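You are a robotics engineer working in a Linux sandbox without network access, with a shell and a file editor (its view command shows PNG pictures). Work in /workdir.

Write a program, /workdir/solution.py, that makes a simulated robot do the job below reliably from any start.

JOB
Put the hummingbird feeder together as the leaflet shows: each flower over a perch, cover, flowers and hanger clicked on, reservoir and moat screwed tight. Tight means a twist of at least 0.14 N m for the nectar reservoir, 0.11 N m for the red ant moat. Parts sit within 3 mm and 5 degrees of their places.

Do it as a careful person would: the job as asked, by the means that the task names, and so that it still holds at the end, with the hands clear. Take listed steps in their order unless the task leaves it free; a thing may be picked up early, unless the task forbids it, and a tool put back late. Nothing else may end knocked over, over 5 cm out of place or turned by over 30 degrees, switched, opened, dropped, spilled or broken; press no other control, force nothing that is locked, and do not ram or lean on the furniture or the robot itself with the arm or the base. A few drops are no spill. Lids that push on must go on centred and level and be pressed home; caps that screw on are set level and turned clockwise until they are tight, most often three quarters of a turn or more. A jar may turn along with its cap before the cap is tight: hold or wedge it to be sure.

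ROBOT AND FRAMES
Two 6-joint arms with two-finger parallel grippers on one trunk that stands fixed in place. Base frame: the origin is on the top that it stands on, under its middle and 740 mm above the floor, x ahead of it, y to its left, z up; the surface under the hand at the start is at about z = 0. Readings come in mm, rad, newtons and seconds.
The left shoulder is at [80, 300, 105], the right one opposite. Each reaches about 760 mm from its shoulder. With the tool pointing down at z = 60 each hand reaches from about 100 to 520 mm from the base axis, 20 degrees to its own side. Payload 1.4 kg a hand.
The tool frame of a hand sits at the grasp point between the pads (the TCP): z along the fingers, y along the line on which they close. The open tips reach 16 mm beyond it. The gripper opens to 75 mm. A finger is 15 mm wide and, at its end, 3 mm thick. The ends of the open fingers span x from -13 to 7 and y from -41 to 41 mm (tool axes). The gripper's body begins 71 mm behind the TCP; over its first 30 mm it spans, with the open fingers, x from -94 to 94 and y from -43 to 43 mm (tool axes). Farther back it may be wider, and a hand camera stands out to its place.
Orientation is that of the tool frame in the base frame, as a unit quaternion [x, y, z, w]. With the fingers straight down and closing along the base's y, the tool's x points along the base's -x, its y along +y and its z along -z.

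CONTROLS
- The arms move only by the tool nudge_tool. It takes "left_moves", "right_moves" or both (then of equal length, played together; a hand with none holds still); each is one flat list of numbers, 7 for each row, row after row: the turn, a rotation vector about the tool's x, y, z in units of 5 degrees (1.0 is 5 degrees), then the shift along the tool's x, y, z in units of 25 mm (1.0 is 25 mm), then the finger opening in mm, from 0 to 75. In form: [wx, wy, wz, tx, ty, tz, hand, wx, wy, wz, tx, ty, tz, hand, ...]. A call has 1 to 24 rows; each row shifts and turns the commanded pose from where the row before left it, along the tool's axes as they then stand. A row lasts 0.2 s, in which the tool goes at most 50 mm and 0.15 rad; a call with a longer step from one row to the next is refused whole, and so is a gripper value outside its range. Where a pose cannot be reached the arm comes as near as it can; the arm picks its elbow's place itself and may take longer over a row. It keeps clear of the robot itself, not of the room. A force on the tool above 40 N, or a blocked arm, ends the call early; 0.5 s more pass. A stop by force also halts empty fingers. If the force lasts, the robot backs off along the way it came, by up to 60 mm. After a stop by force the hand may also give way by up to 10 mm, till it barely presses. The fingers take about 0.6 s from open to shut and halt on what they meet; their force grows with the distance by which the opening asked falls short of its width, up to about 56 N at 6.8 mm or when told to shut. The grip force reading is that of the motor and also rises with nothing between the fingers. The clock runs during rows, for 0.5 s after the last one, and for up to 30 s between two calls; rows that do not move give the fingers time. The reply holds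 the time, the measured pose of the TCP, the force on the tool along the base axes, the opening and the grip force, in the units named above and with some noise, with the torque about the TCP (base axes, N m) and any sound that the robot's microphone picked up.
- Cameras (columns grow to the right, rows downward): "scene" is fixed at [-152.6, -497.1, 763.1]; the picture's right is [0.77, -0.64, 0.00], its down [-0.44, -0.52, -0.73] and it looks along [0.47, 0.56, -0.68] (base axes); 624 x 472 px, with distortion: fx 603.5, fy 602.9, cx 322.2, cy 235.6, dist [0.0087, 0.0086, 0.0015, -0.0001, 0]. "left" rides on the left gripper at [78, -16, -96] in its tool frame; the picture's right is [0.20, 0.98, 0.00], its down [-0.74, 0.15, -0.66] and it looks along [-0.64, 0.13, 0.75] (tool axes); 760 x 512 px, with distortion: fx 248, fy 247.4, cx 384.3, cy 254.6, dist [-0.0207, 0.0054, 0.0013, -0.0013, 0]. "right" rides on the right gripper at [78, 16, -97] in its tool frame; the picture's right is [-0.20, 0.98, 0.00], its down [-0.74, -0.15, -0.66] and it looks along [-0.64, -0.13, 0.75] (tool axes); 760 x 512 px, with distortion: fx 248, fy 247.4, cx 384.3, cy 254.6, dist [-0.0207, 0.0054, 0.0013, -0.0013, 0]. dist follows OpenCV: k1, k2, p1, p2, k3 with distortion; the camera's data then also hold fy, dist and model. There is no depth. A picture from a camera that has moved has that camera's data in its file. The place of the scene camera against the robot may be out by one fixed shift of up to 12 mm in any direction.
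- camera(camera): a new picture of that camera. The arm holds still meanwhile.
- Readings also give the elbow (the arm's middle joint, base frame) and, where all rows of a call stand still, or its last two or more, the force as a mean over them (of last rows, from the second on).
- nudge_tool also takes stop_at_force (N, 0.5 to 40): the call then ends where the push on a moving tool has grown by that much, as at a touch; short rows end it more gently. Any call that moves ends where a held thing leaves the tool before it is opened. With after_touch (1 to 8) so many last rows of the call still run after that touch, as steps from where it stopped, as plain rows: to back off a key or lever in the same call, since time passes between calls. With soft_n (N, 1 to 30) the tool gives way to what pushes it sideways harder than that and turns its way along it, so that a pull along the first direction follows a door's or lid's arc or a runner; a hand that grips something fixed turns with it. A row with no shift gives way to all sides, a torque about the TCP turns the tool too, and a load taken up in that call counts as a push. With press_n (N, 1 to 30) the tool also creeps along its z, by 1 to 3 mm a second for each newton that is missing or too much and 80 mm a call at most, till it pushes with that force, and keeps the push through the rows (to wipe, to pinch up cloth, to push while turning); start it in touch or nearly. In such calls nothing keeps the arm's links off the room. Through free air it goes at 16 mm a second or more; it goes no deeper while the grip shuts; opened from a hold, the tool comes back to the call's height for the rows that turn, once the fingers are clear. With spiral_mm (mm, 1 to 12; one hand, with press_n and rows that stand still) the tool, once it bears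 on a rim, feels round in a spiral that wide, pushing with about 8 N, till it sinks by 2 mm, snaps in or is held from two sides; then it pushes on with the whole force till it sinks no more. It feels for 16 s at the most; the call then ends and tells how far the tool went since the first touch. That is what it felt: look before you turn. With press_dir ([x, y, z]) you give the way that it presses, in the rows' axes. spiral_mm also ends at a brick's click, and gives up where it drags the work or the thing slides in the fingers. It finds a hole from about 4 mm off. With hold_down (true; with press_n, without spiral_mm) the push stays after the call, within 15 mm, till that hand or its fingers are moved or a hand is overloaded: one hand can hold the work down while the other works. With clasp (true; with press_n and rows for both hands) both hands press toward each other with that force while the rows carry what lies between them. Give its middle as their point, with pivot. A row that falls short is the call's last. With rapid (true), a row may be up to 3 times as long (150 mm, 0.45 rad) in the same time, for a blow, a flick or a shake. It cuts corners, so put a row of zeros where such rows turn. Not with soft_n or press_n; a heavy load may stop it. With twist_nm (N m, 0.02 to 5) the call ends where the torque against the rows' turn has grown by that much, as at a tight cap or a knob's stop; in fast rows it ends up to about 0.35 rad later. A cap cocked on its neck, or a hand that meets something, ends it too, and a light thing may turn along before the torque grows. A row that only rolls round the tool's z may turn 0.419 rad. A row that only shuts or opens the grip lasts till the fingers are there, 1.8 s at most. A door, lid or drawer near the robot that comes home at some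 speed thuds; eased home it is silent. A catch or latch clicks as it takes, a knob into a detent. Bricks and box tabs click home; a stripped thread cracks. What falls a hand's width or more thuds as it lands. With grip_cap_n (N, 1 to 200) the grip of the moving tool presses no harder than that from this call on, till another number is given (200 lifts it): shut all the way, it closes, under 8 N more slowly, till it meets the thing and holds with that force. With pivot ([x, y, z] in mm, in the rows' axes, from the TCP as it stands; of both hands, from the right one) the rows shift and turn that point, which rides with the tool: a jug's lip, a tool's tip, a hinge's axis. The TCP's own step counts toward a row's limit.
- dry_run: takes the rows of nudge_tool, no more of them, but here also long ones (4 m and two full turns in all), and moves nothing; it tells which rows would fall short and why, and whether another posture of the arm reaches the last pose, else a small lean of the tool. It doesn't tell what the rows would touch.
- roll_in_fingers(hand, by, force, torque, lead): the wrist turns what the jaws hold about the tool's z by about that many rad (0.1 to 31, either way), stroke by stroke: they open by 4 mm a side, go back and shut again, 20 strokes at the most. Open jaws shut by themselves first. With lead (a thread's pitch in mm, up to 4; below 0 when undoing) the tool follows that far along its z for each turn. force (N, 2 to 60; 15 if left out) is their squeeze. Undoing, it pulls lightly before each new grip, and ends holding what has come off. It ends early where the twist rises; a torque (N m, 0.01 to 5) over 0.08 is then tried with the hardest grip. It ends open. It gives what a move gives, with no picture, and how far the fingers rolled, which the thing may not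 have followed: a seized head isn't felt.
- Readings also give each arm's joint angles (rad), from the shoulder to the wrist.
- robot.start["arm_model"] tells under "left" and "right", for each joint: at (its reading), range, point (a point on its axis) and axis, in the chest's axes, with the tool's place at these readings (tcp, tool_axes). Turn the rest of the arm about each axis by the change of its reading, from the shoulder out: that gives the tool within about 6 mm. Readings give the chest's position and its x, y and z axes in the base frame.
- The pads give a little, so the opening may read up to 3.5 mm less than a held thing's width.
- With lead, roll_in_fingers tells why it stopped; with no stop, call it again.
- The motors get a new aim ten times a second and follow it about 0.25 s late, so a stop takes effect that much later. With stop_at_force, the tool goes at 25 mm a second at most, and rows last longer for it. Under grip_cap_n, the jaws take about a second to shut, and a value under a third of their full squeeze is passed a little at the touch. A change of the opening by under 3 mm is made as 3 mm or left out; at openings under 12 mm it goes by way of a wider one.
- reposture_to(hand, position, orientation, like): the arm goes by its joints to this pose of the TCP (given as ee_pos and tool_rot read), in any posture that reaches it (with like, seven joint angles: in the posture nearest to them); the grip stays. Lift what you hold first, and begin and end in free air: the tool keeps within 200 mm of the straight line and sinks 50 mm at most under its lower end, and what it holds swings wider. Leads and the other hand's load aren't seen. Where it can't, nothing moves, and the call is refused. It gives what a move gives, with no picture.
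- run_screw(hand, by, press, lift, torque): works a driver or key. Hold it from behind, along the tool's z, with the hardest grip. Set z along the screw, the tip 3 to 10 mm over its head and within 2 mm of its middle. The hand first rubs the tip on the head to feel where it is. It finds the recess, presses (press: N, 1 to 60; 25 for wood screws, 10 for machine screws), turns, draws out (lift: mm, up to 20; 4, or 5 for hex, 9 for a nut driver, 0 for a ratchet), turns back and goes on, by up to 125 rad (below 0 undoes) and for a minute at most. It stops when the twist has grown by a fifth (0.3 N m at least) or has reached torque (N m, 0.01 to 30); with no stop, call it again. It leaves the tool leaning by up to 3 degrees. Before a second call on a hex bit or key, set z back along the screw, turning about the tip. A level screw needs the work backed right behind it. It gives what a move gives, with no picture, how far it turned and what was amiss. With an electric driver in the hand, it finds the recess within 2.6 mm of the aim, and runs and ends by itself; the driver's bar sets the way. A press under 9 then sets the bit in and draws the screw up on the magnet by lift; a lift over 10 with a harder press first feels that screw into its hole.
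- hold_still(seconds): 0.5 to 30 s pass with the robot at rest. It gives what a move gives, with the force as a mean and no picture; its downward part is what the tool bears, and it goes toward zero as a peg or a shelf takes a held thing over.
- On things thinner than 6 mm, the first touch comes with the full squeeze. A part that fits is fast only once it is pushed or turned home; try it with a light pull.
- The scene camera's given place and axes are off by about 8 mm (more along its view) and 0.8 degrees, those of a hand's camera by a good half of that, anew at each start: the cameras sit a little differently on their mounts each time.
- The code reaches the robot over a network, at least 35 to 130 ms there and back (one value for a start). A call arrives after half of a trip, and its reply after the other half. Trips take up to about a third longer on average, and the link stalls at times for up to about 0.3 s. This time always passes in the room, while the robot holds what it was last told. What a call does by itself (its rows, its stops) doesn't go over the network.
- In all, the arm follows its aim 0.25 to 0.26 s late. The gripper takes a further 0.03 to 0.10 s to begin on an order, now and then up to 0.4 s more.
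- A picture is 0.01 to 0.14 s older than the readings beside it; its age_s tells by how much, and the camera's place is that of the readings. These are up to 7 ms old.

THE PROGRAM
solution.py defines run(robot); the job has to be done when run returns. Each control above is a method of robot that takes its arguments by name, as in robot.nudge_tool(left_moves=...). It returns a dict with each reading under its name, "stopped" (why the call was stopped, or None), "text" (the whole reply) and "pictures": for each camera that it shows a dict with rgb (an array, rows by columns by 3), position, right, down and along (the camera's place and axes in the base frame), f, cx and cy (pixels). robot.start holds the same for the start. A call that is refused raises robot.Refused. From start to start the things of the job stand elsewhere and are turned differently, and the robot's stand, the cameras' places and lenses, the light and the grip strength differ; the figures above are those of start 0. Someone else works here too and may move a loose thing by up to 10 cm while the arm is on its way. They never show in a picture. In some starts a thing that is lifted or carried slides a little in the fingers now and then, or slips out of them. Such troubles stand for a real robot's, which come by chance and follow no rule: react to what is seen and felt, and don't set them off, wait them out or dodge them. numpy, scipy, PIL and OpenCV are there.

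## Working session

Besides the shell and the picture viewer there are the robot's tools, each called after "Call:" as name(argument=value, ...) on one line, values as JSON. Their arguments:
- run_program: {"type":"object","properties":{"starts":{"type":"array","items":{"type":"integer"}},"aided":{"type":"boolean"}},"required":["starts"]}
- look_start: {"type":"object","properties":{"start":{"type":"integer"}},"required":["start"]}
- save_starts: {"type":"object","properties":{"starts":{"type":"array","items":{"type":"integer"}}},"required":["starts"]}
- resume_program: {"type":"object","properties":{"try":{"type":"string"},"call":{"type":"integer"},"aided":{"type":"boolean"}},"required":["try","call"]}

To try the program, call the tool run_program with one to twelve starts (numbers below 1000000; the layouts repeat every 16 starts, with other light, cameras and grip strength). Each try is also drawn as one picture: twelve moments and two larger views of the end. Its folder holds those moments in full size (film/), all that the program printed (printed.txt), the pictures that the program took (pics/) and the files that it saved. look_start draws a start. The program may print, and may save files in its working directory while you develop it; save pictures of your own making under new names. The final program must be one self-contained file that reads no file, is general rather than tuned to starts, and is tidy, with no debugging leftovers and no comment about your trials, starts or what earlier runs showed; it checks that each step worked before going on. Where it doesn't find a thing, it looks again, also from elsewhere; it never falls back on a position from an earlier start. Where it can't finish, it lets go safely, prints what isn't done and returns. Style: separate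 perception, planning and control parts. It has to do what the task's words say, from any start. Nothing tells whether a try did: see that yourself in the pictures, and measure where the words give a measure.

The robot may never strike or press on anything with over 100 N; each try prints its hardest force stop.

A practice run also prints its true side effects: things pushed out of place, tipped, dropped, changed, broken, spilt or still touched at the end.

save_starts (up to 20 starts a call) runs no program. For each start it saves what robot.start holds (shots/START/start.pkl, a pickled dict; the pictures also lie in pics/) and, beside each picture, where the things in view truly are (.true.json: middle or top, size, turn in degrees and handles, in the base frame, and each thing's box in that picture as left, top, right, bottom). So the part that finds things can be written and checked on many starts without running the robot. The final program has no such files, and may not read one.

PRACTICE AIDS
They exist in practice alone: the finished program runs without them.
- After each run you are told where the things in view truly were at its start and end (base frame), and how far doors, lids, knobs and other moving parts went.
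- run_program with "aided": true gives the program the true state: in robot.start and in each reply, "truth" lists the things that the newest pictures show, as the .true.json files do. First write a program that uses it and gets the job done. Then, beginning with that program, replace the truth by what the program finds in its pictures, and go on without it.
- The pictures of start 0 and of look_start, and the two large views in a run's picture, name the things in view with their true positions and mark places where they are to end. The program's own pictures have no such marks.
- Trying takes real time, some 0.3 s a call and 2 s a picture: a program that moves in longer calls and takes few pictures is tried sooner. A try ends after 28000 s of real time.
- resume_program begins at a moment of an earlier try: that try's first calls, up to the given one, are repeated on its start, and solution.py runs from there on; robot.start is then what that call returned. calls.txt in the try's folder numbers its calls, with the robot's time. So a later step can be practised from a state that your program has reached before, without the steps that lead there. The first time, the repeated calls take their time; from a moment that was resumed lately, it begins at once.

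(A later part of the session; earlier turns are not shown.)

```bash
cd /workdir; cat src/80_task.py
```

```text
# ======================================================================================
# The task: looking, handling parts, and the steps of the leaflet
# ======================================================================================

# Postures for a first look round: the arm's turn inward, the hand's reach and height, its pitch and its turn inward.
SURVEY = ((12, 230, 200, 20, -45), (0, 270, 250, 38, 0), (48, 250, 220, 28, 12), (58, 190, 160, 5, 35),
          (25, 190, 150, 12, -80), (0, 205, 185, 15, 0))
JUST_GRASPED = np.array([0.02, 0.03, 0.04, 1.2, 0.3, 0.8])
SKEWED = np.array([0.5, 0.2, 0.5, 0, 0, 0])  # more of that if the fingers close along a slope
JUST_LET_GO = np.array([0.04, 0.04, 0.06, 1.5, 1.5, 2])
SEATED = np.array([0.005, 0.005, 0.02, 0.25, 0.25, 0.3])
SNUG_TWIST, TIGHT_TWIST = 0.22, 0.3  # as read at the wrist, friction included
HARDEST_PRESS = 35


class Scout:
    """Moves the hands' cameras to where they are needed."""

    def __init__(self, rig):
        self.rig, self.world, self.arms = rig, rig.world, rig.arms

    def survey(self):
        for side, arm in self.arms.items():
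            for pan, reach, height, pitch, yaw in SURVEY:
                inward = -SIDES[side] * DEG
                if arm.travel(backward(spin(pan * inward) @ shift([reach, 0, height])
                                       @ tool_down(yaw * inward, pitch * DEG))):
                    self.rig.look(side)
        self.rig.look("scene")
        for _ in range(6):
            if self.world.missing():
                self.search(self.world.missing())

    def look_at(self, points, weights, distances, subjects=(), shunned=(), sides=SIDES):
        """Takes a picture of some points with a free hand. Returns its side, or None if no hand can."""
        options = [(value, side, q) for side in sides if not self.arms[side].held
                   for value, q in viewpoints(self.world, side, points, weights, distances, subjects, shunned)]
        for _, side, q in sorted(options, key=lambda option: -option[0]):
            if self.arms[side].travel(q):
                self.rig.look(side)
                return side
        return None

    def look_at_part(self, body, shunned=(), sides=SIDES):
        points = apply(body.world, body.kind.shape.samples(body.kind.shape.radius // 2))
        nearest = 110 + 1.2 * min(body.kind.shape.radius, 100)
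        return self.look_at(points, np.ones(len(points)), (nearest, 2.2 * nearest), [body], shunned, sides)

    def make_out(self, body, tried=None):
        """Looks at a thing from up to three new places until it shows plainly. Tells whether it did."""
        tried = [] if tried is None else tried
        for _ in range(3):
            side = self.look_at_part(body, tried)
            if body not in self.world.bodies or side is None:
                return False
            tried.append(self.world.cameras[side].world[:3, 3])
            if body.seen and body.confirmed and body.turn_known:
                return True
        return False

    def search(self, kinds):
        """Looks for things of these kinds where one was glimpsed, or else where no camera has looked yet."""
        lead = next((body for body in self.world.bodies if body.kind in kinds and not body.confirmed), None)
        if lead is None:
            self.look_at(self.world.floor.places, self.world.floor.interest, (230, 480))
        elif not self.make_out(lead) and lead in self.world.bodies and lead.kind is not LEAFLET:
            self.world.dismiss(lead)

    def find(self, kind):
        """The parts of a kind that lie about. Searches until there is one."""
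        for _ in range(6):
            found = [body for body in self.world.of_kind(kind) if body.confirmed and not body.parent]
            if found:
                return found
            self.search([kind])
        self.world.reconsider(kind)
        raise Setback(f"no {kind.name} in sight")


class Handler:
    """Takes parts, carries them and puts them down."""

    def __init__(self, rig, scout):
        self.rig, self.world, self.arms, self.scout = rig, rig.world, rig.arms, scout
        self.failed_grasps = []

    def free_hands(self, but, keep_clear):
        """Puts down what a hand holds, unless it is of one kind and held well. Opens fingers that were left shut."""
        for arm in self.arms.values():
            if arm.held and (arm.held.kind is not but or arm.held.attempts > 1):
                self.stow(arm.held, keep_clear)
            elif not arm.held and arm.opening == 0:
                self.let_go(arm, min(arm.model.width + 20, 75))

    def release(self):
        """Lowers what a hand still holds until it bears on something, and lets it go there."""
        for arm in self.arms.values():
            body = arm.held
            if body:
                pose = resting(body.kind, body.world)
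                arm.lower(pose @ inverse(body.pose))
                body.anchor(None, body.world, ON_TABLE + GLIDE)
            if arm.opening == 0:
                self.let_go(arm, min(arm.model.width + 20, 75))

    def let_go(self, arm, opening):
        arm.open(opening)
        arm.withdraw()
        self.rig.look(arm.side)

    def approach(self, body, move, hover):
        """Brings the open fingers round a part, with a look on the way. Returns the tool pose."""
        arm, grip, planned = self.arms[move.side], move.grip, body.world

        def correction():
            if body not in self.world.bodies:
                raise Setback(f"the {body.kind.name} isn't where it was")
            motion = nearest_equivalent(body.world, planned, body.kind.period) @ inverse(planned)
            if not (alike(motion @ move.tool, move.tool, 20, 12 * DEG)
                    and is_clear(self.world, move.side, body, motion @ move.tool, grip.opening)):
                raise Setback(f"the {body.kind.name} lies otherwise than was thought")
            return motion
        self.arms[other_side(move.side)].park()
        arm.prepare(grip.opening)
        arm.travel_to(hover)
        self.rig.look(move.side)
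        if body in self.world.bodies and not (body.seen and body.turn_known) and (body.root is body or body.absent):
            if not self.scout.make_out(body) and body in self.world.bodies and not body.parent:
                self.world.dismiss(body)
            raise Setback(f"the {body.kind.name} didn't show plainly")
        hover, tool = correction() @ np.array([hover, move.tool])
        if not alike(hover, arm.tool, 3, 3 * DEG):
            arm.glide(hover)
        if arm.solve(tool)[ELBOW] < STRETCHED:
            arm.glide(grip.lifted(tool, 14))
            if grip in FAR_GRIPS:
                self.rig.look(move.side)
                tool = correction() @ move.tool
            arm.sink(apply(tool, grip.point), grip.point)
        else:
            arm.glide(tool)
            arm.settle(tool, grip.point, 1.2)
        return tool

    def take(self, body, move):
        arm, grip = self.arms[move.side], move.grip
        self.failed_grasps.append(move)  # until the fingers hold the part
        tool = self.approach(body, move, move.hover)
        if norm(apply(tool, grip.point) - apply(arm.tool, grip.point)) > 7:
            arm.withdraw()
            raise Setback(f"the fingers don't get round the {body.kind.name}")
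        arm.close(grip)
        self.failed_grasps.pop()
        pose = inverse(arm.tool) @ body.world
        pose[Y, 3] += grip.point[Y] - apply(pose, grip.height * UP)[Y]
        body.grip, body.unsettled, body.fast, body.attempts, body.presses = grip, False, False, 0, 0
        body.anchor(arm.model, arm.tool @ pose, JUST_GRASPED + abs(tool[Z, Y]) * SKEWED)
        arm.glide(grip.lifted(tool, move.lift))
        self.rig.look(move.side)

    def bring(self, body, goals, fixed=()):
        """Gets a part into a hand that can set it on one of its goals. Returns that move."""
        for _ in range(12):
            if body not in self.world.bodies:
                raise Setback(f"the {body.kind.name} isn't where it was")
            router, held = Router(self.world, body, goals, fixed), isinstance(body.parent, ArmModel)
            move = router.place() if held else router.pick(self.failed_grasps)
            if move is None:
                self.world.fallen.add(body.kind)
                if not held:
                    self.scout.make_out(body)
                raise Setback(f"no way to move the {body.kind.name}")
            if held and move.goal is not None:
                return move
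            if held:
                self.set_down(body, move)
            elif move.blockers:
                self.stow(move.blockers[0], [*goals.keep_clear, (body.middle, body.kind.shape.radius + 70)],
                          (*fixed, body))
            else:
                self.take(body, move)
        raise Setback(f"the {body.kind.name} doesn't get nearer to its place")

    def set_down(self, body, move):
        arm, pose, opening = self.arms[move.side], resting(body.kind, move.tool @ body.pose), body.grip.opening
        self.arms[other_side(move.side)].park()
        arm.travel_to(move.hover)
        self.rig.look(move.side)
        pose = nearest_equivalent(pose, move.tool @ body.pose, body.kind.period)
        tool = off_table(move.side, pose @ inverse(body.pose), opening)
        if crowding(self.world, body, pose, 3) or not is_clear(self.world, move.side, body, tool, arm.model.width):
            raise Setback(f"the place for the {body.kind.name} isn't free")
        arm.glide(raised(tool, 4))
        arm.ease(raised(tool, arm.lower(tool)))
        body.anchor(None, fallen_over(body.kind, pose), ON_TABLE + GLIDE)
        self.let_go(arm, opening)

    def stow(self, body, keep_clear, fixed=()):
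        """Puts a part out of the way. keep_clear lists circles (centre, radius)."""
        poses = free_poses(self.world, body, keep_clear, 6, body.kind.tilts)
        if len(fixed) > 3 or not len(poses):
            raise Setback(f"no room to put the {body.kind.name} aside")
        self.set_down(body, self.bring(body, Goals(poses, keep_clear=keep_clear), fixed))


@dataclass(frozen=True, eq=False)
class Step:
    """A step of the leaflet: how the parts of a kind go onto their host."""
    kind: Kind
    host: Kind
    seat: tuple           # where its foot ends in the host's frame; four of a kind sit a quarter turn apart
    entry: float          # the height over the seat at which it meets its host
    rest: float           # the height at which it rests until it is pressed or screwed down
    steepness: float      # the most that the tool may lean as it is put on, in degrees
    period: float = 0     # the turn that is as good as none; 0 if any turn will do
    push: float = 0       # how hard it is pressed at the first try
    clicks: bool = False
    lead: float = 0       # the pitch of its thread

    @property
    def seats(self):
        return spin(np.arange(self.kind.count) * QUARTER) @ shift(self.seat)

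    @property
    def is_low(self):
        """Whether the part can be pushed sideways without levering the cover off."""
        return self.host in (BASIN, COVER) and not self.lead

    @property
    def engaged(self):
        """The height under which it can't be standing on the rim."""
        return (self.entry + self.rest) / 2

    def seat_of(self, body):
        """The seat that a part on its host is nearest to, in the host's frame."""
        return self.seats[norm(self.seats[:, :3, 3] - body.pose[:3, 3]).argmin()]


STEPS = (
    Step(BAFFLE, BASIN, (0, 0, 4.3), entry=15.5, rest=0, steepness=40, push=5),
    Step(COVER, BASIN, (0, 0, 19), entry=7, rest=1.5, steepness=30, period=QUARTER, push=35, clicks=True),
    Step(PERCH, BASIN, (PEG_RADIUS, 0, 4.3), entry=16.5, rest=0, steepness=40, period=2 * np.pi, push=14),
    Step(FLOWER, COVER, (SPIGOT_RADIUS, 0, 11), entry=10.5, rest=3, steepness=30, push=20, clicks=True),
    Step(RESERVOIR, COVER, (0, 0, 13.4), entry=15.5, rest=5.3, steepness=100, lead=2.75),
    Step(MOAT, RESERVOIR, (0, 0, 137), entry=11.5, rest=4, steepness=45, lead=1.33),
    Step(HANGER, MOAT, (0, 0, 28), entry=11.5, rest=1.5, steepness=100, push=29, clicks=True))
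MISHAPS = (Setback, ArithmeticError, LookupError, ValueError)  # odd pictures or readings can upset the numerics


class Defeat(Exception):
    """A step keeps going wrong."""


class Job:
    """Works through the leaflet."""

    def __init__(self, robot):
        self.rig = Rig(robot)
        self.world, self.arms = self.rig.world, self.rig.arms
        self.scout = Scout(self.rig)
        self.handler = Handler(self.rig, self.scout)
        self.site, self.surveyed, self.reviewed = None, False, False

    def run(self):
        try:
            self.persist(self.look_round)
            self.persist(self.place_basin)
            for step in STEPS:
                self.persist(self.advance, step)
            self.persist(self.review)
            print("The feeder is put together.")
        except Defeat as reason:
            left = [step.kind.name for step in STEPS if not self.is_done(step)]
            print(f"Giving up: {reason}. Not done: {', '.join(left) or 'the last check'}.")
        self.stand_down()

    def persist(self, action, *arguments, patience=16):
        """Repeats an action until it reports that it is done."""
        reason = "no progress"
        for _ in range(3 * patience):
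            try:
                if action(*arguments):
                    return
            except MISHAPS as setback:
                print(f"Trying again: {setback}.")
                reason, patience = setback, patience - 1
                if not patience:
                    break
        raise Defeat(reason)

    @property
    def keep_clear(self):
        centre = self.world.feeder.world if self.world.feeder else self.site
        return [] if centre is None else [(centre[:3, 3], FEEDER_RADIUS + 15)]

    def stand_down(self):
        """Leaves both hands empty, open and away from the work."""
        for clear_hands in [partial(self.handler.free_hands, None, self.keep_clear)] * 3 + [self.handler.release] * 3:
            try:
                clear_hands()
                for arm in self.arms.values():
                    arm.park()
                return
            except MISHAPS as setback:
                print(f"Trying again: {setback}.")
        print("The hands couldn't be cleared.")

    def look_round(self):
        if not self.surveyed:
            self.scout.survey()
            self.surveyed = True
        return True

    def place_basin(self):
        """Stands the basin where both arms can work on it."""
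        if not self.world.feeder:
            self.handler.free_hands(BASIN, self.keep_clear)
            basin = self.in_hand() or self.scout.find(BASIN)[0]
            if self.site is None:
                self.site = choose_site(self.world, basin)
            self.handler.set_down(basin, self.handler.bring(basin, Goals(self.site[None], keep_clear=self.keep_clear)))
< truncated lines 322-351 >
...y)
            body = self.choose(candidates, goals)
            move = self.handler.bring(body, goals)
            body.attempts += 1
            self.put_on(step, body, move, seats[move.goal])
        elif step.lead and not body.fast:
            self.screw(step, body)
        elif not body.fast:
            self.press_again(step, body)
        return False

    def find_parts(self, step):
        """The parts for a step that lie about. If there is none, one may have dropped onto its seat."""
        try:
            return self.scout.find(step.kind)
        except Setback:
            self.check_seats(step, Body(self.world.belief, step.kind))
            raise

    def free_seats(self, step, but=None):
        """The seats, in the host's frame, that hold no part but the given one."""
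        taken = [body.pose[:3, 3] for body in self.on_feeder(step.kind) if body is not but]
        return np.array([seat for seat in step.seats if all(norm(seat[:3, 3] - place) > 20 for place in taken)])

    def check_seats(self, step, body):
        """Supposes a missing part on each free seat in turn, and keeps it where two pictures bear that out."""
        host, seats = self.host_of(step), self.free_seats(step)
        body.confirmed = body.unsettled = True
        for seat in seats[np.argsort(norm((seats - body.pose)[:, :3, 3]))]:
            seat, tried, found = nearest_equivalent(seat, body.pose, step.period), [], False
            body.anchor(host, raised(host.world @ seat, 0 if body.fast else step.rest), JUST_LET_GO)
            self.world.bodies.append(body)
            try:
                if all(self.scout.make_out(body, tried) for _ in range(2)):
                    _, sideways, height, _ = self.misfit(step, body)
                    found = sideways < 8 and -2 < height < step.entry + 3
            finally:
                if not found:
                    self.world.bodies.remove(body)
            if found:
                for double in self.world.of_kind(step.kind):
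                    if not double.parent and same_place(double, body):
                        self.world.forget(double)
                return

    def goals_for(self, step, body):
        """The seats that are free for a part, in the host's frame, and the same as goals for the planner."""
        seats, costs = self.free_seats(step, body), 0.0
        if step.kind is HANGER:
            seats = seats @ spin(BEARINGS)
            costs = press_costs(self.world, HANGER, self.host_of(step).world @ seats)
        return seats, Goals(raised(self.host_of(step).world @ seats, step.rest), costs, step.entry - step.rest + 16,
                            step.steepness * DEG, self.keep_clear)

    def choose(self, candidates, goals):
        """The part that is easiest to bring."""
        def cost(body):
            move = Router(self.world, body, goals).pick(self.handler.failed_grasps)
            return move.cost if move else np.inf
        return min(candidates, key=cost) if len(candidates) > 1 else candidates[0]

    def tool_over(self, step, body, move, seat, height):
        """The tool pose at which the part in the hand is at a height over a seat."""
        pose = nearest_equivalent(self.host_of(step).world @ seat, move.tool @ body.pose, step.period)
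        return raised(pose, height) @ inverse(body.pose)

    def line_up(self, step, body, move, seat, second_look):
        """Brings the part in the hand just over its seat, by what one camera or both show."""
        arm, host, cameras = self.arms[move.side], self.host_of(step), [move.side]
        self.rig.look(move.side)
        if second_look or not self.feeder_seen() or self.world.uncertainty(body, host) > 0.9:
            cameras += filter(None, [self.scout.look_at_part(body, sides=[other_side(move.side)])])
        for _ in range(3):
            tool, seated = (self.tool_over(step, body, move, seat, height) for height in (step.entry, step.rest))
            if not alike(seated, move.tool, 20, 12 * DEG) or not is_clear(self.world, move.side, body, seated,
                                                                          arm.model.width):
                raise Setback(f"the {body.kind.name} or the feeder has shifted")
            if alike(raised(tool, 7), arm.tool, 3, 2.5 * DEG):
                return
            arm.hover(tool, body.pose[:3, 3], 7)
            for camera in cameras:
                self.rig.look(camera)

    def feeder_seen(self):
        return any(body.seen for body in self.world.bodies if body.root is self.world.feeder)

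    def put_on(self, step, body, move, seat):
        """Lines the part in the hand up with its seat, lowers it, presses it if it can, and lets it go."""
        arm, tool_at = self.arms[move.side], partial(self.tool_over, step, body, move, seat)
        self.arms[other_side(move.side)].park()
        arm.travel_to(move.hover)
        self.rig.sounds.discard(SNAP)
        for attempt in range(3):
            self.line_up(step, body, move, seat, attempt > 0 or step.kind.count == 1 and step.kind is not BAFFLE)
            height = step.rest + arm.insert(tool_at(step.entry), body.pose[:3, 3], step.entry - step.rest)
            if height >= step.engaged:
                self.world.jolt_feeder()
            if step.engaged <= height < step.entry + 3:
                if step.is_low:
                    arm.seek()
                    height = (arm.tool - tool_at(0))[Z, 3]
                elif attempt:
                    height = self.probe(step, arm, body, tool_at)
            if self.has_clicked(step, body) or height < step.engaged:
                break
            arm.glide(tool_at(step.entry + 15), 30)
        else:
            body.attempts += 1
            raise Setback(f"the {body.kind.name} wouldn't go onto its seat")
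        if step.kind is COVER:
            self.square_up(step, arm, tool_at)
        self.world.jolt_feeder()
        if step.push and arm.tool[Z, Z] < -np.cos(46 * DEG):
            self.press(step, arm, body, tool_at(step.rest), body.grip)
        height = 0 if body.fast else min(height, step.rest) if body.presses else height
        arm.ease(tool_at(height))
        self.leave(step, arm, body, tool_at(max(height, 0)) @ body.pose, body.grip)

    def has_clicked(self, step, body):
        """Takes a click that was heard as the part's own. Tells whether the part is fast."""
        body.fast |= step.clicks and SNAP in self.rig.sounds
        return body.fast

    def leave(self, step, arm, body, pose, grip):
        """Lets a part go on its host. A click at the very end of a press has only been reported by now."""
        self.has_clicked(step, body)
        body.unsettled = True
        body.anchor(self.host_of(step), pose, JUST_LET_GO)
        self.handler.let_go(arm, grip.opening)

    def probe(self, step, arm, body, tool_at):
        """Tries the places round the expected one, lifting the part in between. Returns how high it ends."""
        expected, height = body.pose, step.entry
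        for offset in 1.3 * circle(6):
            body.pose = shift(offset @ arm.tool[:2, :3]) @ expected
            arm.hover(tool_at(step.entry), body.pose[:3, 3], 7)
            height = step.rest + arm.insert(tool_at(step.entry), body.pose[:3, 3], step.entry - step.rest)
            if height < step.engaged:
                return height
        body.pose = expected
        return height

    def square_up(self, step, arm, tool_at):
        """Checks how the cover is turned as it rests on the basin, since it won't turn once it has clicked."""
        for _ in range(3):
            self.rig.look(arm.side)
            if abs(heading(tool_at(0) @ inverse(arm.tool))) < 1.3 * DEG:
                return
            arm.ease(tool_at(step.rest + 2))
            arm.lower(tool_at(step.rest))

    def press(self, step, arm, body, tool, grip):
        """Presses harder and harder, until the part has clicked or a limit is reached that rises from try to try."""
        try:
            for force in np.arange(5, min(step.push + 6 * body.presses, HARDEST_PRESS) + 1, 3):
                if not self.has_clicked(step, body):
                    arm.bear(force, tool, grip.point)
        except Setback:  # a stop by force only ends the press
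            if body not in self.world.bodies:
                raise
        body.presses += 1
        self.has_clicked(step, body)

    def misfit(self, step, body):
        """The seat that a part on the feeder is nearest to, and how far it is from it: sideways, up and round."""
        seat = nearest_equivalent(step.seat_of(body), body.pose, step.period)
        misfit = inverse(seat) @ body.pose
        return seat, norm(misfit[:2, 3]), misfit[Z, 3], heading(misfit)

    def examine(self, step, body):
        """Measures a part that was let go on the feeder, again if it seems amiss. Tells whether it is on a seat."""
        tried = []
        for looks_left in (2, 1, 0):
            seat, sideways, height, turn = self.misfit(step, body)
            astray = not body.fast and (sideways > 2.5 or height > step.engaged)
            home = height < 2.4 and abs(turn) < 3 * DEG
            if not looks_left or body.seen and not astray and (home or step.clicks or step.lead):
                break
            if not self.scout.make_out(body, tried) and (body.absent or astray and looks_left == 1):
                self.world.forget(body)
                self.check_seats(step, body)
                raise Setback(f"the {body.kind.name} doesn't show where it was let go")
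        if step.lead:
            body.fast &= height < max(2, step.lead)
        elif step.clicks:
            body.fast |= body.presses > 2 and height < step.rest / 2
        else:
            body.fast = home
        if astray or not body.fast and body.presses > 2:
            self.world.fallen.add(body.kind)
            return False
        pose, deviations = raised(seat, 0 if body.fast else max(height, 0)) @ spin(turn), SEATED * (3 - 2 * body.fast)
        body.unsettled = False
        body.constrain(pose, 3 * SEATED)
        body.anchor(body.parent, body.parent.world @ pose, deviations)
        return True

    def grasp_on_top(self, body, move):
        """Brings the open fingers round a part on the feeder. Returns the tool pose."""
        if move is None:
            raise Setback(f"no way to get at the {body.kind.name} from above")
        hover = way_out(Room(self.world, move.side, other_parked=True), move.tool, move.grip.opening, 40)
        return self.handler.approach(body, move, hover)

    def press_again(self, step, body):
        """Takes a part that sits on its seat from above, sets it straight and presses it home."""
        move, grip = plan_press(self.world, body), TOP_GRIPS[body.kind]
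        tool = self.grasp_on_top(body, move)
        arm = self.arms[move.side]
        arm.close(grip)
        turn = heading(inverse(body.pose) @ nearest_equivalent(step.seat_of(body), body.pose, step.period))
        tool = turned(tool, turn, body.world[:3, 3])
        self.rig.sounds.discard(SNAP)
        self.world.jolt_feeder()
        arm.ease(tool)
        self.press(step, arm, body, tool, grip)
        arm.ease(raised(tool, -step.rest * body.fast))
        self.leave(step, arm, body, body.world @ spin(turn), grip)

    def press_stack(self):
        """Presses the cover and all that is on it home again, after something has popped up."""
        self.handler.free_hands(None, self.keep_clear)
        top = max((body for kind in (COVER, RESERVOIR, MOAT, HANGER) for body in self.on_feeder(kind)),
                  key=lambda body: body.middle[Z])
        move, grip = plan_press(self.world, top), TOP_GRIPS[top.kind]
        tool = self.grasp_on_top(top, move)
        arm = self.arms[move.side]
        arm.close(grip)
        for force in np.arange(5, HARDEST_PRESS + 1, 3):
            arm.bear(force, tool, grip.point)
        self.rig.sounds.discard(POP)
        arm.bear(0, tool, grip.point)
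        self.handler.let_go(arm, grip.opening)

    def screw(self, step, body):
        """Turns a part clockwise, stroke by stroke, until it is tight.

        The hand presses the feeder onto the table, whose friction then holds it against the twist.
        """
        (centre, radius), = self.keep_clear
        for thing in filter(is_loose, list(self.world.bodies)):
            if norm(apply(thing.world, thing.kind.shape.vertices)[:, :2] - centre[:2]).min() < radius - 8:
                self.handler.stow(thing, self.keep_clear)
        (move, arc), grip = plan_stroke(self.world, body), TOP_GRIPS[body.kind]
        tool = self.grasp_on_top(body, move)
        arm, grasp, point = self.arms[move.side], inverse(body.world) @ tool, grip.point
        parts, snug = int(np.ceil(arc / (35 * DEG))), False
        for _ in range(int((step.rest / step.lead + 2) * 2 * np.pi / arc) + 1):
            arm.close(grip)
            axis, swept, along = body.world[:3, 3], 0, 0
            arm.bear(4, tool, point)
            while swept < arc - 1e-6 and not body.fast:
                arm.bear(7 if snug else 4, turned(tool, -swept, axis), point, -arc / parts, 0 if snug else step.lead)
                body.fast = snug and arm.twist > TIGHT_TWIST
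                swept, along = swept + arc / parts, along + arc / parts * (snug + (arm.twist > SNUG_TWIST)) / 2
                snug = arm.twist > SNUG_TWIST
            arm.bear(0, turned(tool, -swept, axis), point)
            self.note_stroke(step, body, swept - along, along)
            if body.fast:
                self.leave(step, arm, body, body.world, grip)
                self.scout.look_at_part(body)
                return
            arm.open(grip.opening)
            self.rig.look(move.side)
            tool = nearest_equivalent(body.world, tool @ inverse(grasp), 0) @ grasp
            arm.swing(tool, swept, body.world[:3, 3])
            arm.settle(tool, point, 2.5)
        raise Setback(f"the {body.kind.name} doesn't get tight")

    def note_stroke(self, step, body, screwed, along):
        """Expects the part to have gone down its thread, and the feeder to have turned along."""
        sunk = min(screwed * step.lead / (2 * np.pi), max(body.pose[Z, 3] - step.seat[Z], 0))
        body.anchor(body.parent, raised(body.world, -sunk), 2 * SEATED)
        feeder = self.world.feeder
        feeder.anchor(None, feeder.world @ spin(-along), ON_TABLE + [0, 0, 0.03 + min(along, 0.2), 3, 3, 0])

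    def review(self):
        """Measures once more how the perches stand, since only friction holds them."""
        step = next(step for step in STEPS if step.kind is PERCH)
        if not self.reviewed:
            self.reviewed = True
            for body in self.on_feeder(PERCH):
                body.unsettled, body.seen = True, False
                body.anchor(body.parent, body.world, SEATED + [0, 0, 0.06, 0, 0, 1])
        return self.advance(step)


def run(robot):
    Job(robot).run()
```

```bash
cd /workdir; cat src/55_world.py
```

```text
# ======================================================================================
# Perception: the world as the cameras show it
# ======================================================================================

ON_TABLE = np.array([0.004, 0.004, 0, 0, 0, 0.15])
GLIDE = np.array([0, 0, 0.1, 4, 4, 0])
SLIDE = np.array([0.03, 0.08, 0.03, 3, 0.5, 3])


class Body(Placement):
    """A thing on the table, in a hand, or fitted on the basin."""

    def __init__(self, belief, kind):
        super().__init__(belief, np.eye(4), np.zeros((6, 6)))
        self.kind = kind
        self.confirmed = False       # a hand camera has matched its outline
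        self.turn_known = kind is not COVER
        self.seen = False            # its outline matched in the newest picture
        self.absent = False          # its colour was not where it should have shown in the newest picture
        self.unsettled = False       # let go on the feeder and not yet measured there
        self.fast = False            # clicked on, pushed home or screwed tight
        self.grip = None             # with which it was last taken
        self.attempts = 0            # to put it on, since then
        self.presses = 0             # how often it was pressed since then

    @property
    def middle(self):
        return apply(self.world, self.kind.shape.middle)

    @property
    def root(self):
        return self.parent.root if isinstance(self.parent, Body) and not self.unsettled else self

    def pivot(self, pose=None):
        """The frame about which it would slide: the tool's in a hand, else upright at its middle."""
        if isinstance(self.parent, ArmModel):
            return self.parent.world
        return shift(apply(self.world if pose is None else pose, self.kind.shape.middle))

    def anchor(self, parent, pose, deviations):
        """Puts it afresh at a pose in the world, riding on a parent from now on."""
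        self.parent, self.pose = parent, rigid(inverse(parent.world) @ pose if parent else pose)
        self.belief.loosen(self.span, spread_about(pose, self.pivot(), deviations), keep=0)

    def constrain(self, pose, deviations):
        """Takes in that it has a certain pose on its parent, which may move the parent as well."""
        def measure():
            rows = np.zeros((6, len(self.belief.cov)))
            rows[:, self.span] = np.diag(1 / deviations)
            return rows, to_twist(inverse(self.pose) @ pose) / deviations
        self.belief.fuse(measure)

    def play(self):
        """Covariance of what may have happened to it unnoticed."""
        if self.unsettled:
            return spread_about(self.world, self.pivot(), [0.05, 0.05, 0.05, 1.5, 1.5, 2])
        return spread_about(self.world, self.pivot(), SLIDE if self.parent else GLIDE)


class Floor:
    """The stretch of table that is known to have no wall on it, and where it is still worth searching."""

    def __init__(self, spheres):
        self.corners = np.zeros((0, 2))
        self.extend(spheres[:, :2], spheres[:, 3])
        places = lattice(np.arange(-60, 841, 40), np.arange(-1000, 1001, 40), [10])
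        self.places = places[within_reach(places, 780)]
        self.interest = np.where(within_reach(self.places, 560), 1, 0.4)

    def extend(self, centres, radii):
        points = centres[:, None, :2] + np.multiply.outer(np.broadcast_to(radii, len(centres)), circle(8))
        hull = ConvexHull(np.r_[self.corners, points.reshape(-1, 2)])
        self.corners, self.sides = hull.points[hull.vertices], hull.equations

    def beyond(self, points):
        return (points[..., :2] @ self.sides[:, :2].T + self.sides[:, 2]).max(-1)

    def searched(self, view):
        shown = view.unhidden(self.places[None], view.free_depths([]))[0]
        self.interest *= 1 - 0.85 * shown * ramp(-norm(self.places - view.eye), -560, -360)

    def suspect(self, place):
        self.interest += 5 * np.exp(-0.5 * (norm(self.places[:, :2] - place[:2]) / 80) ** 2)


class World:
    """Keeps track of the arms and of all things, picture by picture."""

    def __init__(self, start):
        self.belief, self.bodies, self.random = Belief(), [], np.random.default_rng(0)
        self.arms = {side: ArmModel(self.belief, side, start) for side in SIDES}
        self.floor = Floor(np.vstack([POLE_SPHERES[:2]] + [arm.spheres(fingers=True) for arm in self.arms.values()]))
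        self.sizes = {kind: Size(self.belief, kind) for kind in (LEAFLET, *SMALL_THINGS)}
        self.feeder = None   # the basin, once it stands at the work spot
        self.decoys = []     # things that were sighted but didn't bear a close look
        self.fallen = set()  # the kinds of which one was lost or missed, and may have toppled
        self.hands = {side: Placement(self.belief, np.eye(4), np.zeros((6, 6)), arm) for side, arm in self.arms.items()}
        pictures = {name: Picture(name, start["pictures"][name]) for name in ("scene", *SIDES)}
        self.cameras = {"scene": Placement(self.belief, pictures["scene"].stated_pose,
                                           variances([0.9 * DEG] * 3, [10, 10, 14]))}
        self.finger_fits = dict.fromkeys(SIDES, 0)
        for side, arm in self.arms.items():
            mount = inverse(nominal_base(side) @ forward(arm.motors)) @ pictures[side].stated_pose
            self.cameras[side] = Placement(self.belief, mount, variances([0.5 * DEG] * 3, [3, 3.5, 6]), arm)
        for name, picture in pictures.items():
            self.observe(picture)

    def of_kind(self, kind):
        return [body for body in self.bodies if body.kind is kind]

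    def missing(self):
        return [kind for kind in (LEAFLET, *SMALL_THINGS)
                if sum(body.confirmed for body in self.of_kind(kind)) < kind.count]

    def carried_by(self, parent):
        """The things that ride on an arm or on a thing, directly or not."""
        riders = [body for body in self.bodies if body.parent is parent]
        return riders + [rider for body in riders for rider in self.carried_by(body)]

    def is_covered(self):
        """Whether the cover sits on the basin and hides what is in it."""
        return any(isinstance(cover.parent, Body) for cover in self.of_kind(COVER))

    def forget(self, body):
        self.bodies.remove(body)
        if body.confirmed:
            self.floor.suspect(body.middle)
            self.fallen.add(body.kind)

    def dismiss(self, body):
        self.forget(body)
        self.decoys.append(body)

    def reconsider(self, kind):
        """Gives the dismissed sightings of a kind another chance."""
        for body in [body for body in self.decoys if body.kind is kind]:
            self.decoys.remove(body)
            self.floor.suspect(body.middle)

    def jolt_feeder(self):
        """Expects that the feeder may have slid under a hand."""
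        self.belief.loosen(self.feeder.span, self.feeder.play() / 2)

    def uncertainty(self, body, other):
        """Deviation of a body's middle relative to another placement, in its worst direction."""
        rows = (adjoint(shift(-body.kind.shape.middle)) @ body.seen_from(other)[1])[3:]
        return np.sqrt(np.linalg.eigvalsh(rows @ self.belief.cov @ rows.T)[-1])

    def view(self, picture, evidence=None):
        """The view of a picture. Its solids are the bodies, then fingers, palms and base plates."""
        solids = [(body.kind.shape, body.world) for body in self.bodies]
        solids += [(hand_shapes(side, round(max(arm.width, 1), 1))[piece], arm.world)
                   for piece in (0, 1) for side, arm in self.arms.items()]
        solids += [(PLATE, arm.base.world) for arm in self.arms.values()]
        spheres = [POLE_SPHERES] + [arm.spheres() for side, arm in self.arms.items() if side != picture.camera]
        if picture.camera in SIDES:
            spheres.append(self.arms[picture.camera].spheres()[:UPPER_SPHERES])
        view = View(picture, self.cameras[picture.camera].world, solids, np.vstack(spheres) + [0, 0, 0, 3], evidence)
        view.bodies, view.kinds = list(self.bodies), [body.kind for body in self.bodies] + [None] * 6
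        return view

    def observe(self, picture):
        """Takes in a picture: corrects the arm and the things, and looks for what isn't where it was."""
        side, view = picture.camera, self.view(picture)
        if side in SIDES and self.finger_fits[side] < 4 and self.arms[side].width > 60:
            self.fit_fingers(view)
            view = self.view(picture, view.evidence)
        camera = self.cameras[side].jacobian()[:3]
        if side not in SIDES or np.trace(camera @ self.belief.cov @ camera.T) > (1.6 * DEG) ** 2:
            self.register(view)
            view = self.view(picture, view.evidence)
        doubted = self.follow(view)
        if doubted or self.missing():
            self.discover(self.view(picture, view.evidence), doubted)
        if side in SIDES:
            self.floor.searched(view)
        for body in self.bodies:
            if body.seen and body.confirmed and not body.parent:
                self.floor.extend(apply(body.world, body.kind.shape.vertices), 0 if body.kind is LEAFLET else 35)

    # Measurements

    def apparent(self, thing, camera):
        """The pose in a camera's frame at which a thing's model looks as the thing does, and its jacobian."""
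        pose, jacobian = thing.seen_from(camera)
        if isinstance(thing, Body):
            size, sight = self.sizes[thing.kind], apply(pose, thing.kind.shape.middle)
            jacobian[3:, size.span.start] = -sight @ pose[:3, :3]
            pose = shift(-size.excess * sight) @ pose
        return pose, jacobian

    def outline_measure(self, camera, members, fit):
        def measure():
            poses, jacobians = zip(*[self.apparent(member, camera) for member in members])
            twists = np.concatenate([to_twist(inverse(pose) @ fitted) for pose, fitted in zip(poses, fit.poses)])
            return fit.rows @ np.vstack(jacobians), fit.rows @ twists + fit.offsets
        return measure

    def bearing_measure(self, view, body, sighting, looseness=1.0):
        """The direction in which a body's middle was sighted."""
        camera, middle = self.cameras[view.picture.camera], body.kind.shape.middle
        sighted = apply(view.from_world, sighting.middle)
        across = np.linalg.svd(sighted[None])[2][1:]
        noise = looseness * (1.5 + 0.06 * body.kind.shape.radius + norm(sighted) / view.picture.focal[0])

        def measure():
            pose, jacobian = body.seen_from(camera)
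            rows = across @ pose[:3, :3] @ (adjoint(shift(-middle)) @ jacobian)[3:]
            return rows / noise, -across @ apply(pose, middle) / noise
        return measure

    def fuse(self, measures):
        if measures:
            self.belief.fuse(lambda: map(np.concatenate, zip(*[measure() for measure in measures])))

    def fit_fingers(self, view):
        """The fingers' outline tells how the camera sits on the hand."""
        side = view.picture.camera
        camera, hand, index = self.cameras[side], self.hands[side], len(view.bodies) + list(SIDES).index(side)
        jacobian = hand.seen_from(camera)[1]
        solids = list(view.solids)
        for reach in (14, 8) if not self.finger_fits[side] else (4,):
            fit = fit_outlines(view, solids, view.kinds, [index], 9 * jacobian @ self.belief.cov @ jacobian.T, reach)
            solids[index], solids[index + 2] = (solids[index][0], fit.poses[0]), (solids[index + 2][0], fit.poses[0])
        if fit.support[0] > SUPPORTED:
            self.finger_fits[side] += 1
            self.fuse([self.outline_measure(camera, [hand], fit)])

    def register(self, view):
        """Finds the camera's place roughly, by pairing sightings with the things known so far."""
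        loose = [body for body in view.bodies if not body.parent and not self.carried_by(body)]
        ignored = [view.bodies.index(body) for body in loose if body.kind is not LEAFLET]
        sightings = [sighting for sighting in distinct(find_things(view, {body.kind for body in loose} - {LEAFLET},
                                                                   ignored)) if sighting.score > 0.6][:16]
        if self.of_kind(LEAFLET):
            sightings = [found for found in [find_leaflet(view, ignored)] if found.score > 1.5] + sightings
        options = [(number, body) for number, sighting in enumerate(sightings) for body in loose
                   if (body.kind is sighting.kind or {body.kind, sighting.kind} == {BASIN, COVER})
                   and norm(body.middle - sighting.middle) < 60 + 0.25 * norm(sighting.middle - view.eye)]
        if not options:
            return
        measures = [self.bearing_measure(view, body, sightings[number], 1.5) for number, body in options]
        rows, misfit = map(np.concatenate, zip(*[measure() for measure in measures]))
        cov = rows @ self.belief.cov @ rows.T + np.eye(len(rows))

        def cost(chosen):
            picked = (2 * np.array(chosen, int)[:, None] + [0, 1]).ravel()
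            return surprise(cov[np.ix_(picked, picked)], misfit[picked]) - sum(
                7 if options[k][1].kind is sightings[options[k][0]].kind else 5 for k in chosen)
        beam = [()]
        for number in range(len(sightings)):
            beam += [chosen + (k,) for chosen in beam for k, (other, body) in enumerate(options)
                     if other == number and all(options[taken][1] is not body for taken in chosen)]
            beam = sorted(beam, key=cost)[:25]
        self.fuse([measures[k] for k in beam[0]])

    # Following known things

    def size_in(self, view, thing):
        """A thing's radius in pixels."""
        return thing.kind.shape.radius * view.picture.focal[0] / norm(thing.middle - view.eye)

    def fit_group(self, view, root, members, motion=np.eye(4), play=1, reach=4):
        """Fits a thing and what sits on it, starting from their expected poses moved by a motion."""
        camera = self.cameras[view.picture.camera]
        jacobian = np.vstack([self.apparent(member, camera)[1] for member in members])
        prior = jacobian @ self.belief.cov @ jacobian.T
        turned_by = np.sqrt(np.trace(prior[3:6, 3:6])) * view.picture.focal[0] / norm(root.middle - view.eye)
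        prior = 4 * prior + play * jacobian[:, root.span] @ root.play() @ jacobian[:, root.span].T
        solids = [(shape, view.from_world @ motion @ view.camera @ pose if body and body.root is root else pose)
                  for (shape, pose), body in zip(view.solids, view.bodies + [None] * 6)]
        reach = min(max(round(2 * turned_by), reach), np.clip(self.size_in(view, root) // 2, 4, 12))
        return fit_outlines(view, solids, view.kinds, [view.bodies.index(member) for member in members], prior, reach)

    def refit_group(self, view, root, members):
        """Fits a thing near its expected pose. The farther it is taken to have moved, the better it has to fit."""
        fit = self.fit_group(view, root, members, play=not isinstance(root.parent, ArmModel))
        for reach in (4, 9) if isinstance(root.parent, ArmModel) else (9,):
            if fit.overall < 0.85:
                wider = self.fit_group(view, root, members, reach=reach)
                fit = wider if wider.overall > max(fit.overall + 0.08, CONVINCING) else fit
        return fit

    def search_group(self, view, root, members):
        """Looks farther round for a thing in a hand or for the feeder. Returns a motion and a fit.

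        One flower or perch looks like another, so these alone don't prove that the feeder has moved far.
        """
        held = isinstance(root.parent, ArmModel)
        free_depths = view.free_depths([index for index, body in enumerate(view.bodies) if body.root is root])
        spreads = [3 * SLIDE, 8 * SLIDE] if held else [np.array([0.1, 0.1, 0.2, 4, 4, 7])] if root.unsettled else [
            3 * GLIDE, 14 * GLIDE]
        for spread in spreads:
            motion = colour_search(view, [(member.kind, member.world) for member in members], root.pivot(), spread,
                                   free_depths, self.random)
            fit = self.fit_group(view, root, members, motion)
            telling = [member.kind.count == 1 for member in members] & (fit.support > SUPPORTED) & (fit.extent > 20)
            far = not root.parent and norm(apply(motion, root.middle) - root.middle) > 20
            if fit.overall > CONVINCING and (telling.any() or not far):
                return motion, fit
        return None, None

    def follow(self, view):
        """Measures the things that should show. Returns those that don't seem to be in their places."""
        camera, near = self.cameras[view.picture.camera], view.picture.camera in SIDES
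        groups, doubted = {}, []
        for index, body in enumerate(view.bodies):
            body.seen = False
            if body.kind is BAFFLE and self.is_covered():
                continue
            pixels, share = view.presence(index, body.kind)
            size = self.size_in(view, body)
            body.absent = pixels > max(60, 0.4 * size ** 2) and share < 0.3 and body.kind is not LEAFLET
            if near and size > 9 and pixels > max(80, 0.25 * size ** 2):
                groups.setdefault(body.root, []).append(body)
            elif body.absent and not body.parent:
                doubted.append(body)
        measures = {}
        for root, members in groups.items():
            fit = self.refit_group(view, root, members)
            if fit.overall < CONVINCING or any(member.absent for member in members):
                if root.parent or self.carried_by(root):
                    motion, found = self.search_group(view, root, members)
                    if found and found.overall > fit.overall + 0.1:
                        fit = found
                        root.pose = root.pose @ inverse(root.world) @ motion @ root.world
                        self.belief.loosen(root.span, 4 * root.play())
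                elif root.kind is not LEAFLET:
                    doubted.append(root)
                    continue
            for member, support in zip(members, fit.support):
                member.seen = support > SUPPORTED
                member.absent &= not member.seen
            if fit.rows.any():
                measures[root] = self.outline_measure(camera, members, fit)
        if measures:
            self.explain(measures, self.arms[view.picture.camera])
            self.fuse(list(measures.values()))
        for body in view.bodies:
            if body.seen and not body.confirmed:
                doubted.append(body)
            if body.seen and body.kind is COVER and not self.carried_by(body):
                self.index_cover(view, body)
        return doubted

    def explain(self, measures, arm):
        """Loosens the things that must have moved, or the arm if it must have given way."""
        rows, misfit = map(np.concatenate, zip(*[measure() for measure in measures.values()]))
        cov = rows @ self.belief.cov @ rows.T + np.eye(len(rows))
        causes = [(root.span, root.play()) for root in measures] + [(arm.slop_span, variances(6 * arm.SLOP))]
        while causes:
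            widened = [cov + rows[:, span] @ play @ rows[:, span].T for span, play in causes]
            best = np.argmin([surprise(option, misfit) for option in widened])
            if surprise(widened[best], misfit) + 3 > surprise(cov, misfit):
                break
            cov = widened[best]
            self.belief.loosen(*causes.pop(best))

    def index_cover(self, view, cover):
        """The cover's outline is round; its spigots tell how it is turned."""
        turn = cover_turn(self.view(view.picture, view.evidence), cover.world)
        if turn is not None and (not cover.turn_known or abs(turn) > 2.5 * DEG):
            cover.pose, cover.turn_known = cover.pose @ spin(turn), True
            self.belief.loosen(cover.span, variances([0, 0, 3 * DEG, 0, 0, 0]))
            fit = self.fit_group(self.view(view.picture, view.evidence), cover.root, [cover], play=0)
            self.fuse([self.outline_measure(self.cameras[view.picture.camera], [cover], fit)])

    # Finding things anew

    def sight(self, view, kinds, ignored):
        """Sightings on the table, and of small parts that may have fallen onto the cover. The best come first."""
        sightings = find_things(view, kinds, ignored, self.fallen)
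        for cover in self.of_kind(COVER) * self.is_covered():
            deck = apply(cover.world, COVER_DECK * UP)
            sightings += [sighting for sighting in find_things(view, kinds & self.fallen & {PERCH, FLOWER, HANGER},
                                                               ignored, self.fallen, deck[Z])
                          if norm((sighting.middle - deck)[:2]) < COVER.shape.high[X]]
        return sorted(sightings, key=lambda sighting: -sighting.score)

    def check_sighting(self, view, sighting, ignored):
        """Fits a sighted thing to the edges."""
        kept = [index for index in range(len(view.solids)) if index not in ignored]
        solids = [view.solids[index] for index in kept] + [(sighting.kind.shape, view.from_world @ sighting.pose)]
        camera = adjoint(inverse(solids[-1][1])) @ self.cameras[view.picture.camera].jacobian()
        prior = camera @ self.belief.cov @ camera.T + spread_about(sighting.pose, shift(sighting.middle),
                                                                   GLIDE + 3 * ON_TABLE)
        return fit_outlines(view, solids, [view.kinds[index] for index in kept] + [sighting.kind], [len(kept)], prior,
                            np.clip(self.size_in(view, sighting) // 5, 3, 10))

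    def nudge_sighting(self, view, sighting, ignored):
        """Shadows bias a sighting, so poses round it may fit the edges better."""
        for spread in np.tile([0.2, 1, 1], 4):
            if not 0.25 < sighting.fit.support[0] < 0.8:
                break
            fitted = view.camera @ sighting.fit.poses[0]
            turn, x, y = self.random.normal(size=3) * spread * [0.15, 4, 4]
            middle = apply(fitted, sighting.kind.shape.middle)[:2] + [x, y]
            pose = (shift(middle) @ spin(turn + heading(fitted @ inverse(sighting.pose))) @ shift(-sighting.middle[:2])
                    @ sighting.pose)
            fit = self.check_sighting(view, replace(sighting, pose=pose), ignored)
            if fit.support[0] > sighting.fit.support[0]:
                sighting.pose, sighting.fit = pose, fit

    def discover(self, view, doubted):
        """Looks for missing and doubted things among the colours that nothing known accounts for."""
        camera, near = self.cameras[view.picture.camera], view.picture.camera in SIDES
        open_cases = [body for body in view.bodies if (body in doubted or not body.confirmed)
                      and body.kind is not LEAFLET and not self.carried_by(body)]
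        ignored = [view.bodies.index(body) for body in open_cases]
        if not self.of_kind(LEAFLET):
            sighting = find_leaflet(view, ignored)
            if sighting.score > 1.8:
                self.bodies.append(Body(self.belief, LEAFLET))
                self.bodies[-1].anchor(None, sighting.pose, ON_TABLE + [0, 0, 0.06, 80, 80, 0])
                self.fuse([self.bearing_measure(view, self.bodies[-1], sighting, 0.5)])
                view = self.view(view.picture, view.evidence)
        for leaflet in self.of_kind(LEAFLET):
            leaflet.confirmed |= leaflet.seen
        settled = [body for body in view.bodies if body not in open_cases]
        kinds = {body.kind for body in doubted} | set(self.missing())
        kinds |= {BASIN, COVER} if kinds & {BASIN, COVER} else set()
        sightings = [sighting for sighting in self.sight(view, kinds - {LEAFLET}, ignored) if sighting.score > 0.55
                     and not any(same_place(sighting, body) for body in settled if not body.parent and body.seen)][:32]
        large = [sighting for sighting in sightings if self.size_in(view, sighting) > (9 if near else 16)]
        for sighting in large:
            sighting.fit = self.check_sighting(view, sighting, ignored)
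        for sighting in sorted(large, key=lambda sighting: -sighting.rating)[:3 * near]:
            self.nudge_sighting(view, sighting, ignored)
        for sighting in large:
            sighting.score = sighting.rating
        for sighting in distinct(sorted(sightings, key=lambda sighting: -sighting.score)):
            sure = (near and sighting.fit is not None and sighting.fit.support[0] > 0.72 and sighting.score > 0.7
                    and norm(sighting.middle - view.eye) < (480 if sighting.kind is HANGER else 700))
            decoy = any(body.kind is sighting.kind and norm(body.middle - sighting.middle) < 40 for body in self.decoys)
            if sighting.score < (0.8 if decoy else 0.66) or decoy and not sure:
                continue
            body = self.identify(sighting, open_cases, doubted, sure)
            if body is None:
                continue
            if body in open_cases:
                open_cases.remove(body)
            if body.seen and norm(body.middle - sighting.middle) < 6 and not body.confirmed:
                body.confirmed = sure
            elif sure:
                body.anchor(None, sighting.pose, ON_TABLE + [0, 0, 0.3, 60, 60, 0])
                body.confirmed, body.seen, body.absent, body.turn_known = True, True, False, body.kind is not COVER
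                self.fuse([self.outline_measure(camera, [body], sighting.fit)])
            elif body.absent or norm(body.middle - sighting.middle) > 8 + 2 * self.uncertainty(body, camera):
                body.anchor(None, sighting.pose, ON_TABLE + [0, 0, 0.2, 80, 80, 0])
                body.confirmed, body.absent, body.turn_known = False, False, body.kind is not COVER
                self.fuse([self.bearing_measure(view, body, sighting)])
        for body in open_cases:
            complete = body.kind not in self.missing()
            displaced = any(other.seen and not other.parent and same_place(body, other) for other in self.bodies
                            if other not in open_cases)
            if body.absent or (not body.confirmed and (complete or displaced)):
                self.forget(body)

    def identify(self, sighting, open_cases, doubted, sure):
        """The known thing that a sighting most likely is, or a new one if one of its kind is missing."""
        def distance(body):
            return norm(body.middle - sighting.middle)
        rivals = sorted((body for body in open_cases if body.kind is sighting.kind), key=distance)
        for body in rivals:
            if distance(body) < (140 if body in doubted and body.confirmed and (sure or body.absent) else 35):
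                return body
        if sighting.kind not in self.missing() or len(rivals) > sighting.kind.count + 1 and not sure:
            return None
        self.bodies.append(Body(self.belief, sighting.kind))
        self.bodies[-1].absent = True
        return self.bodies[-1]
```

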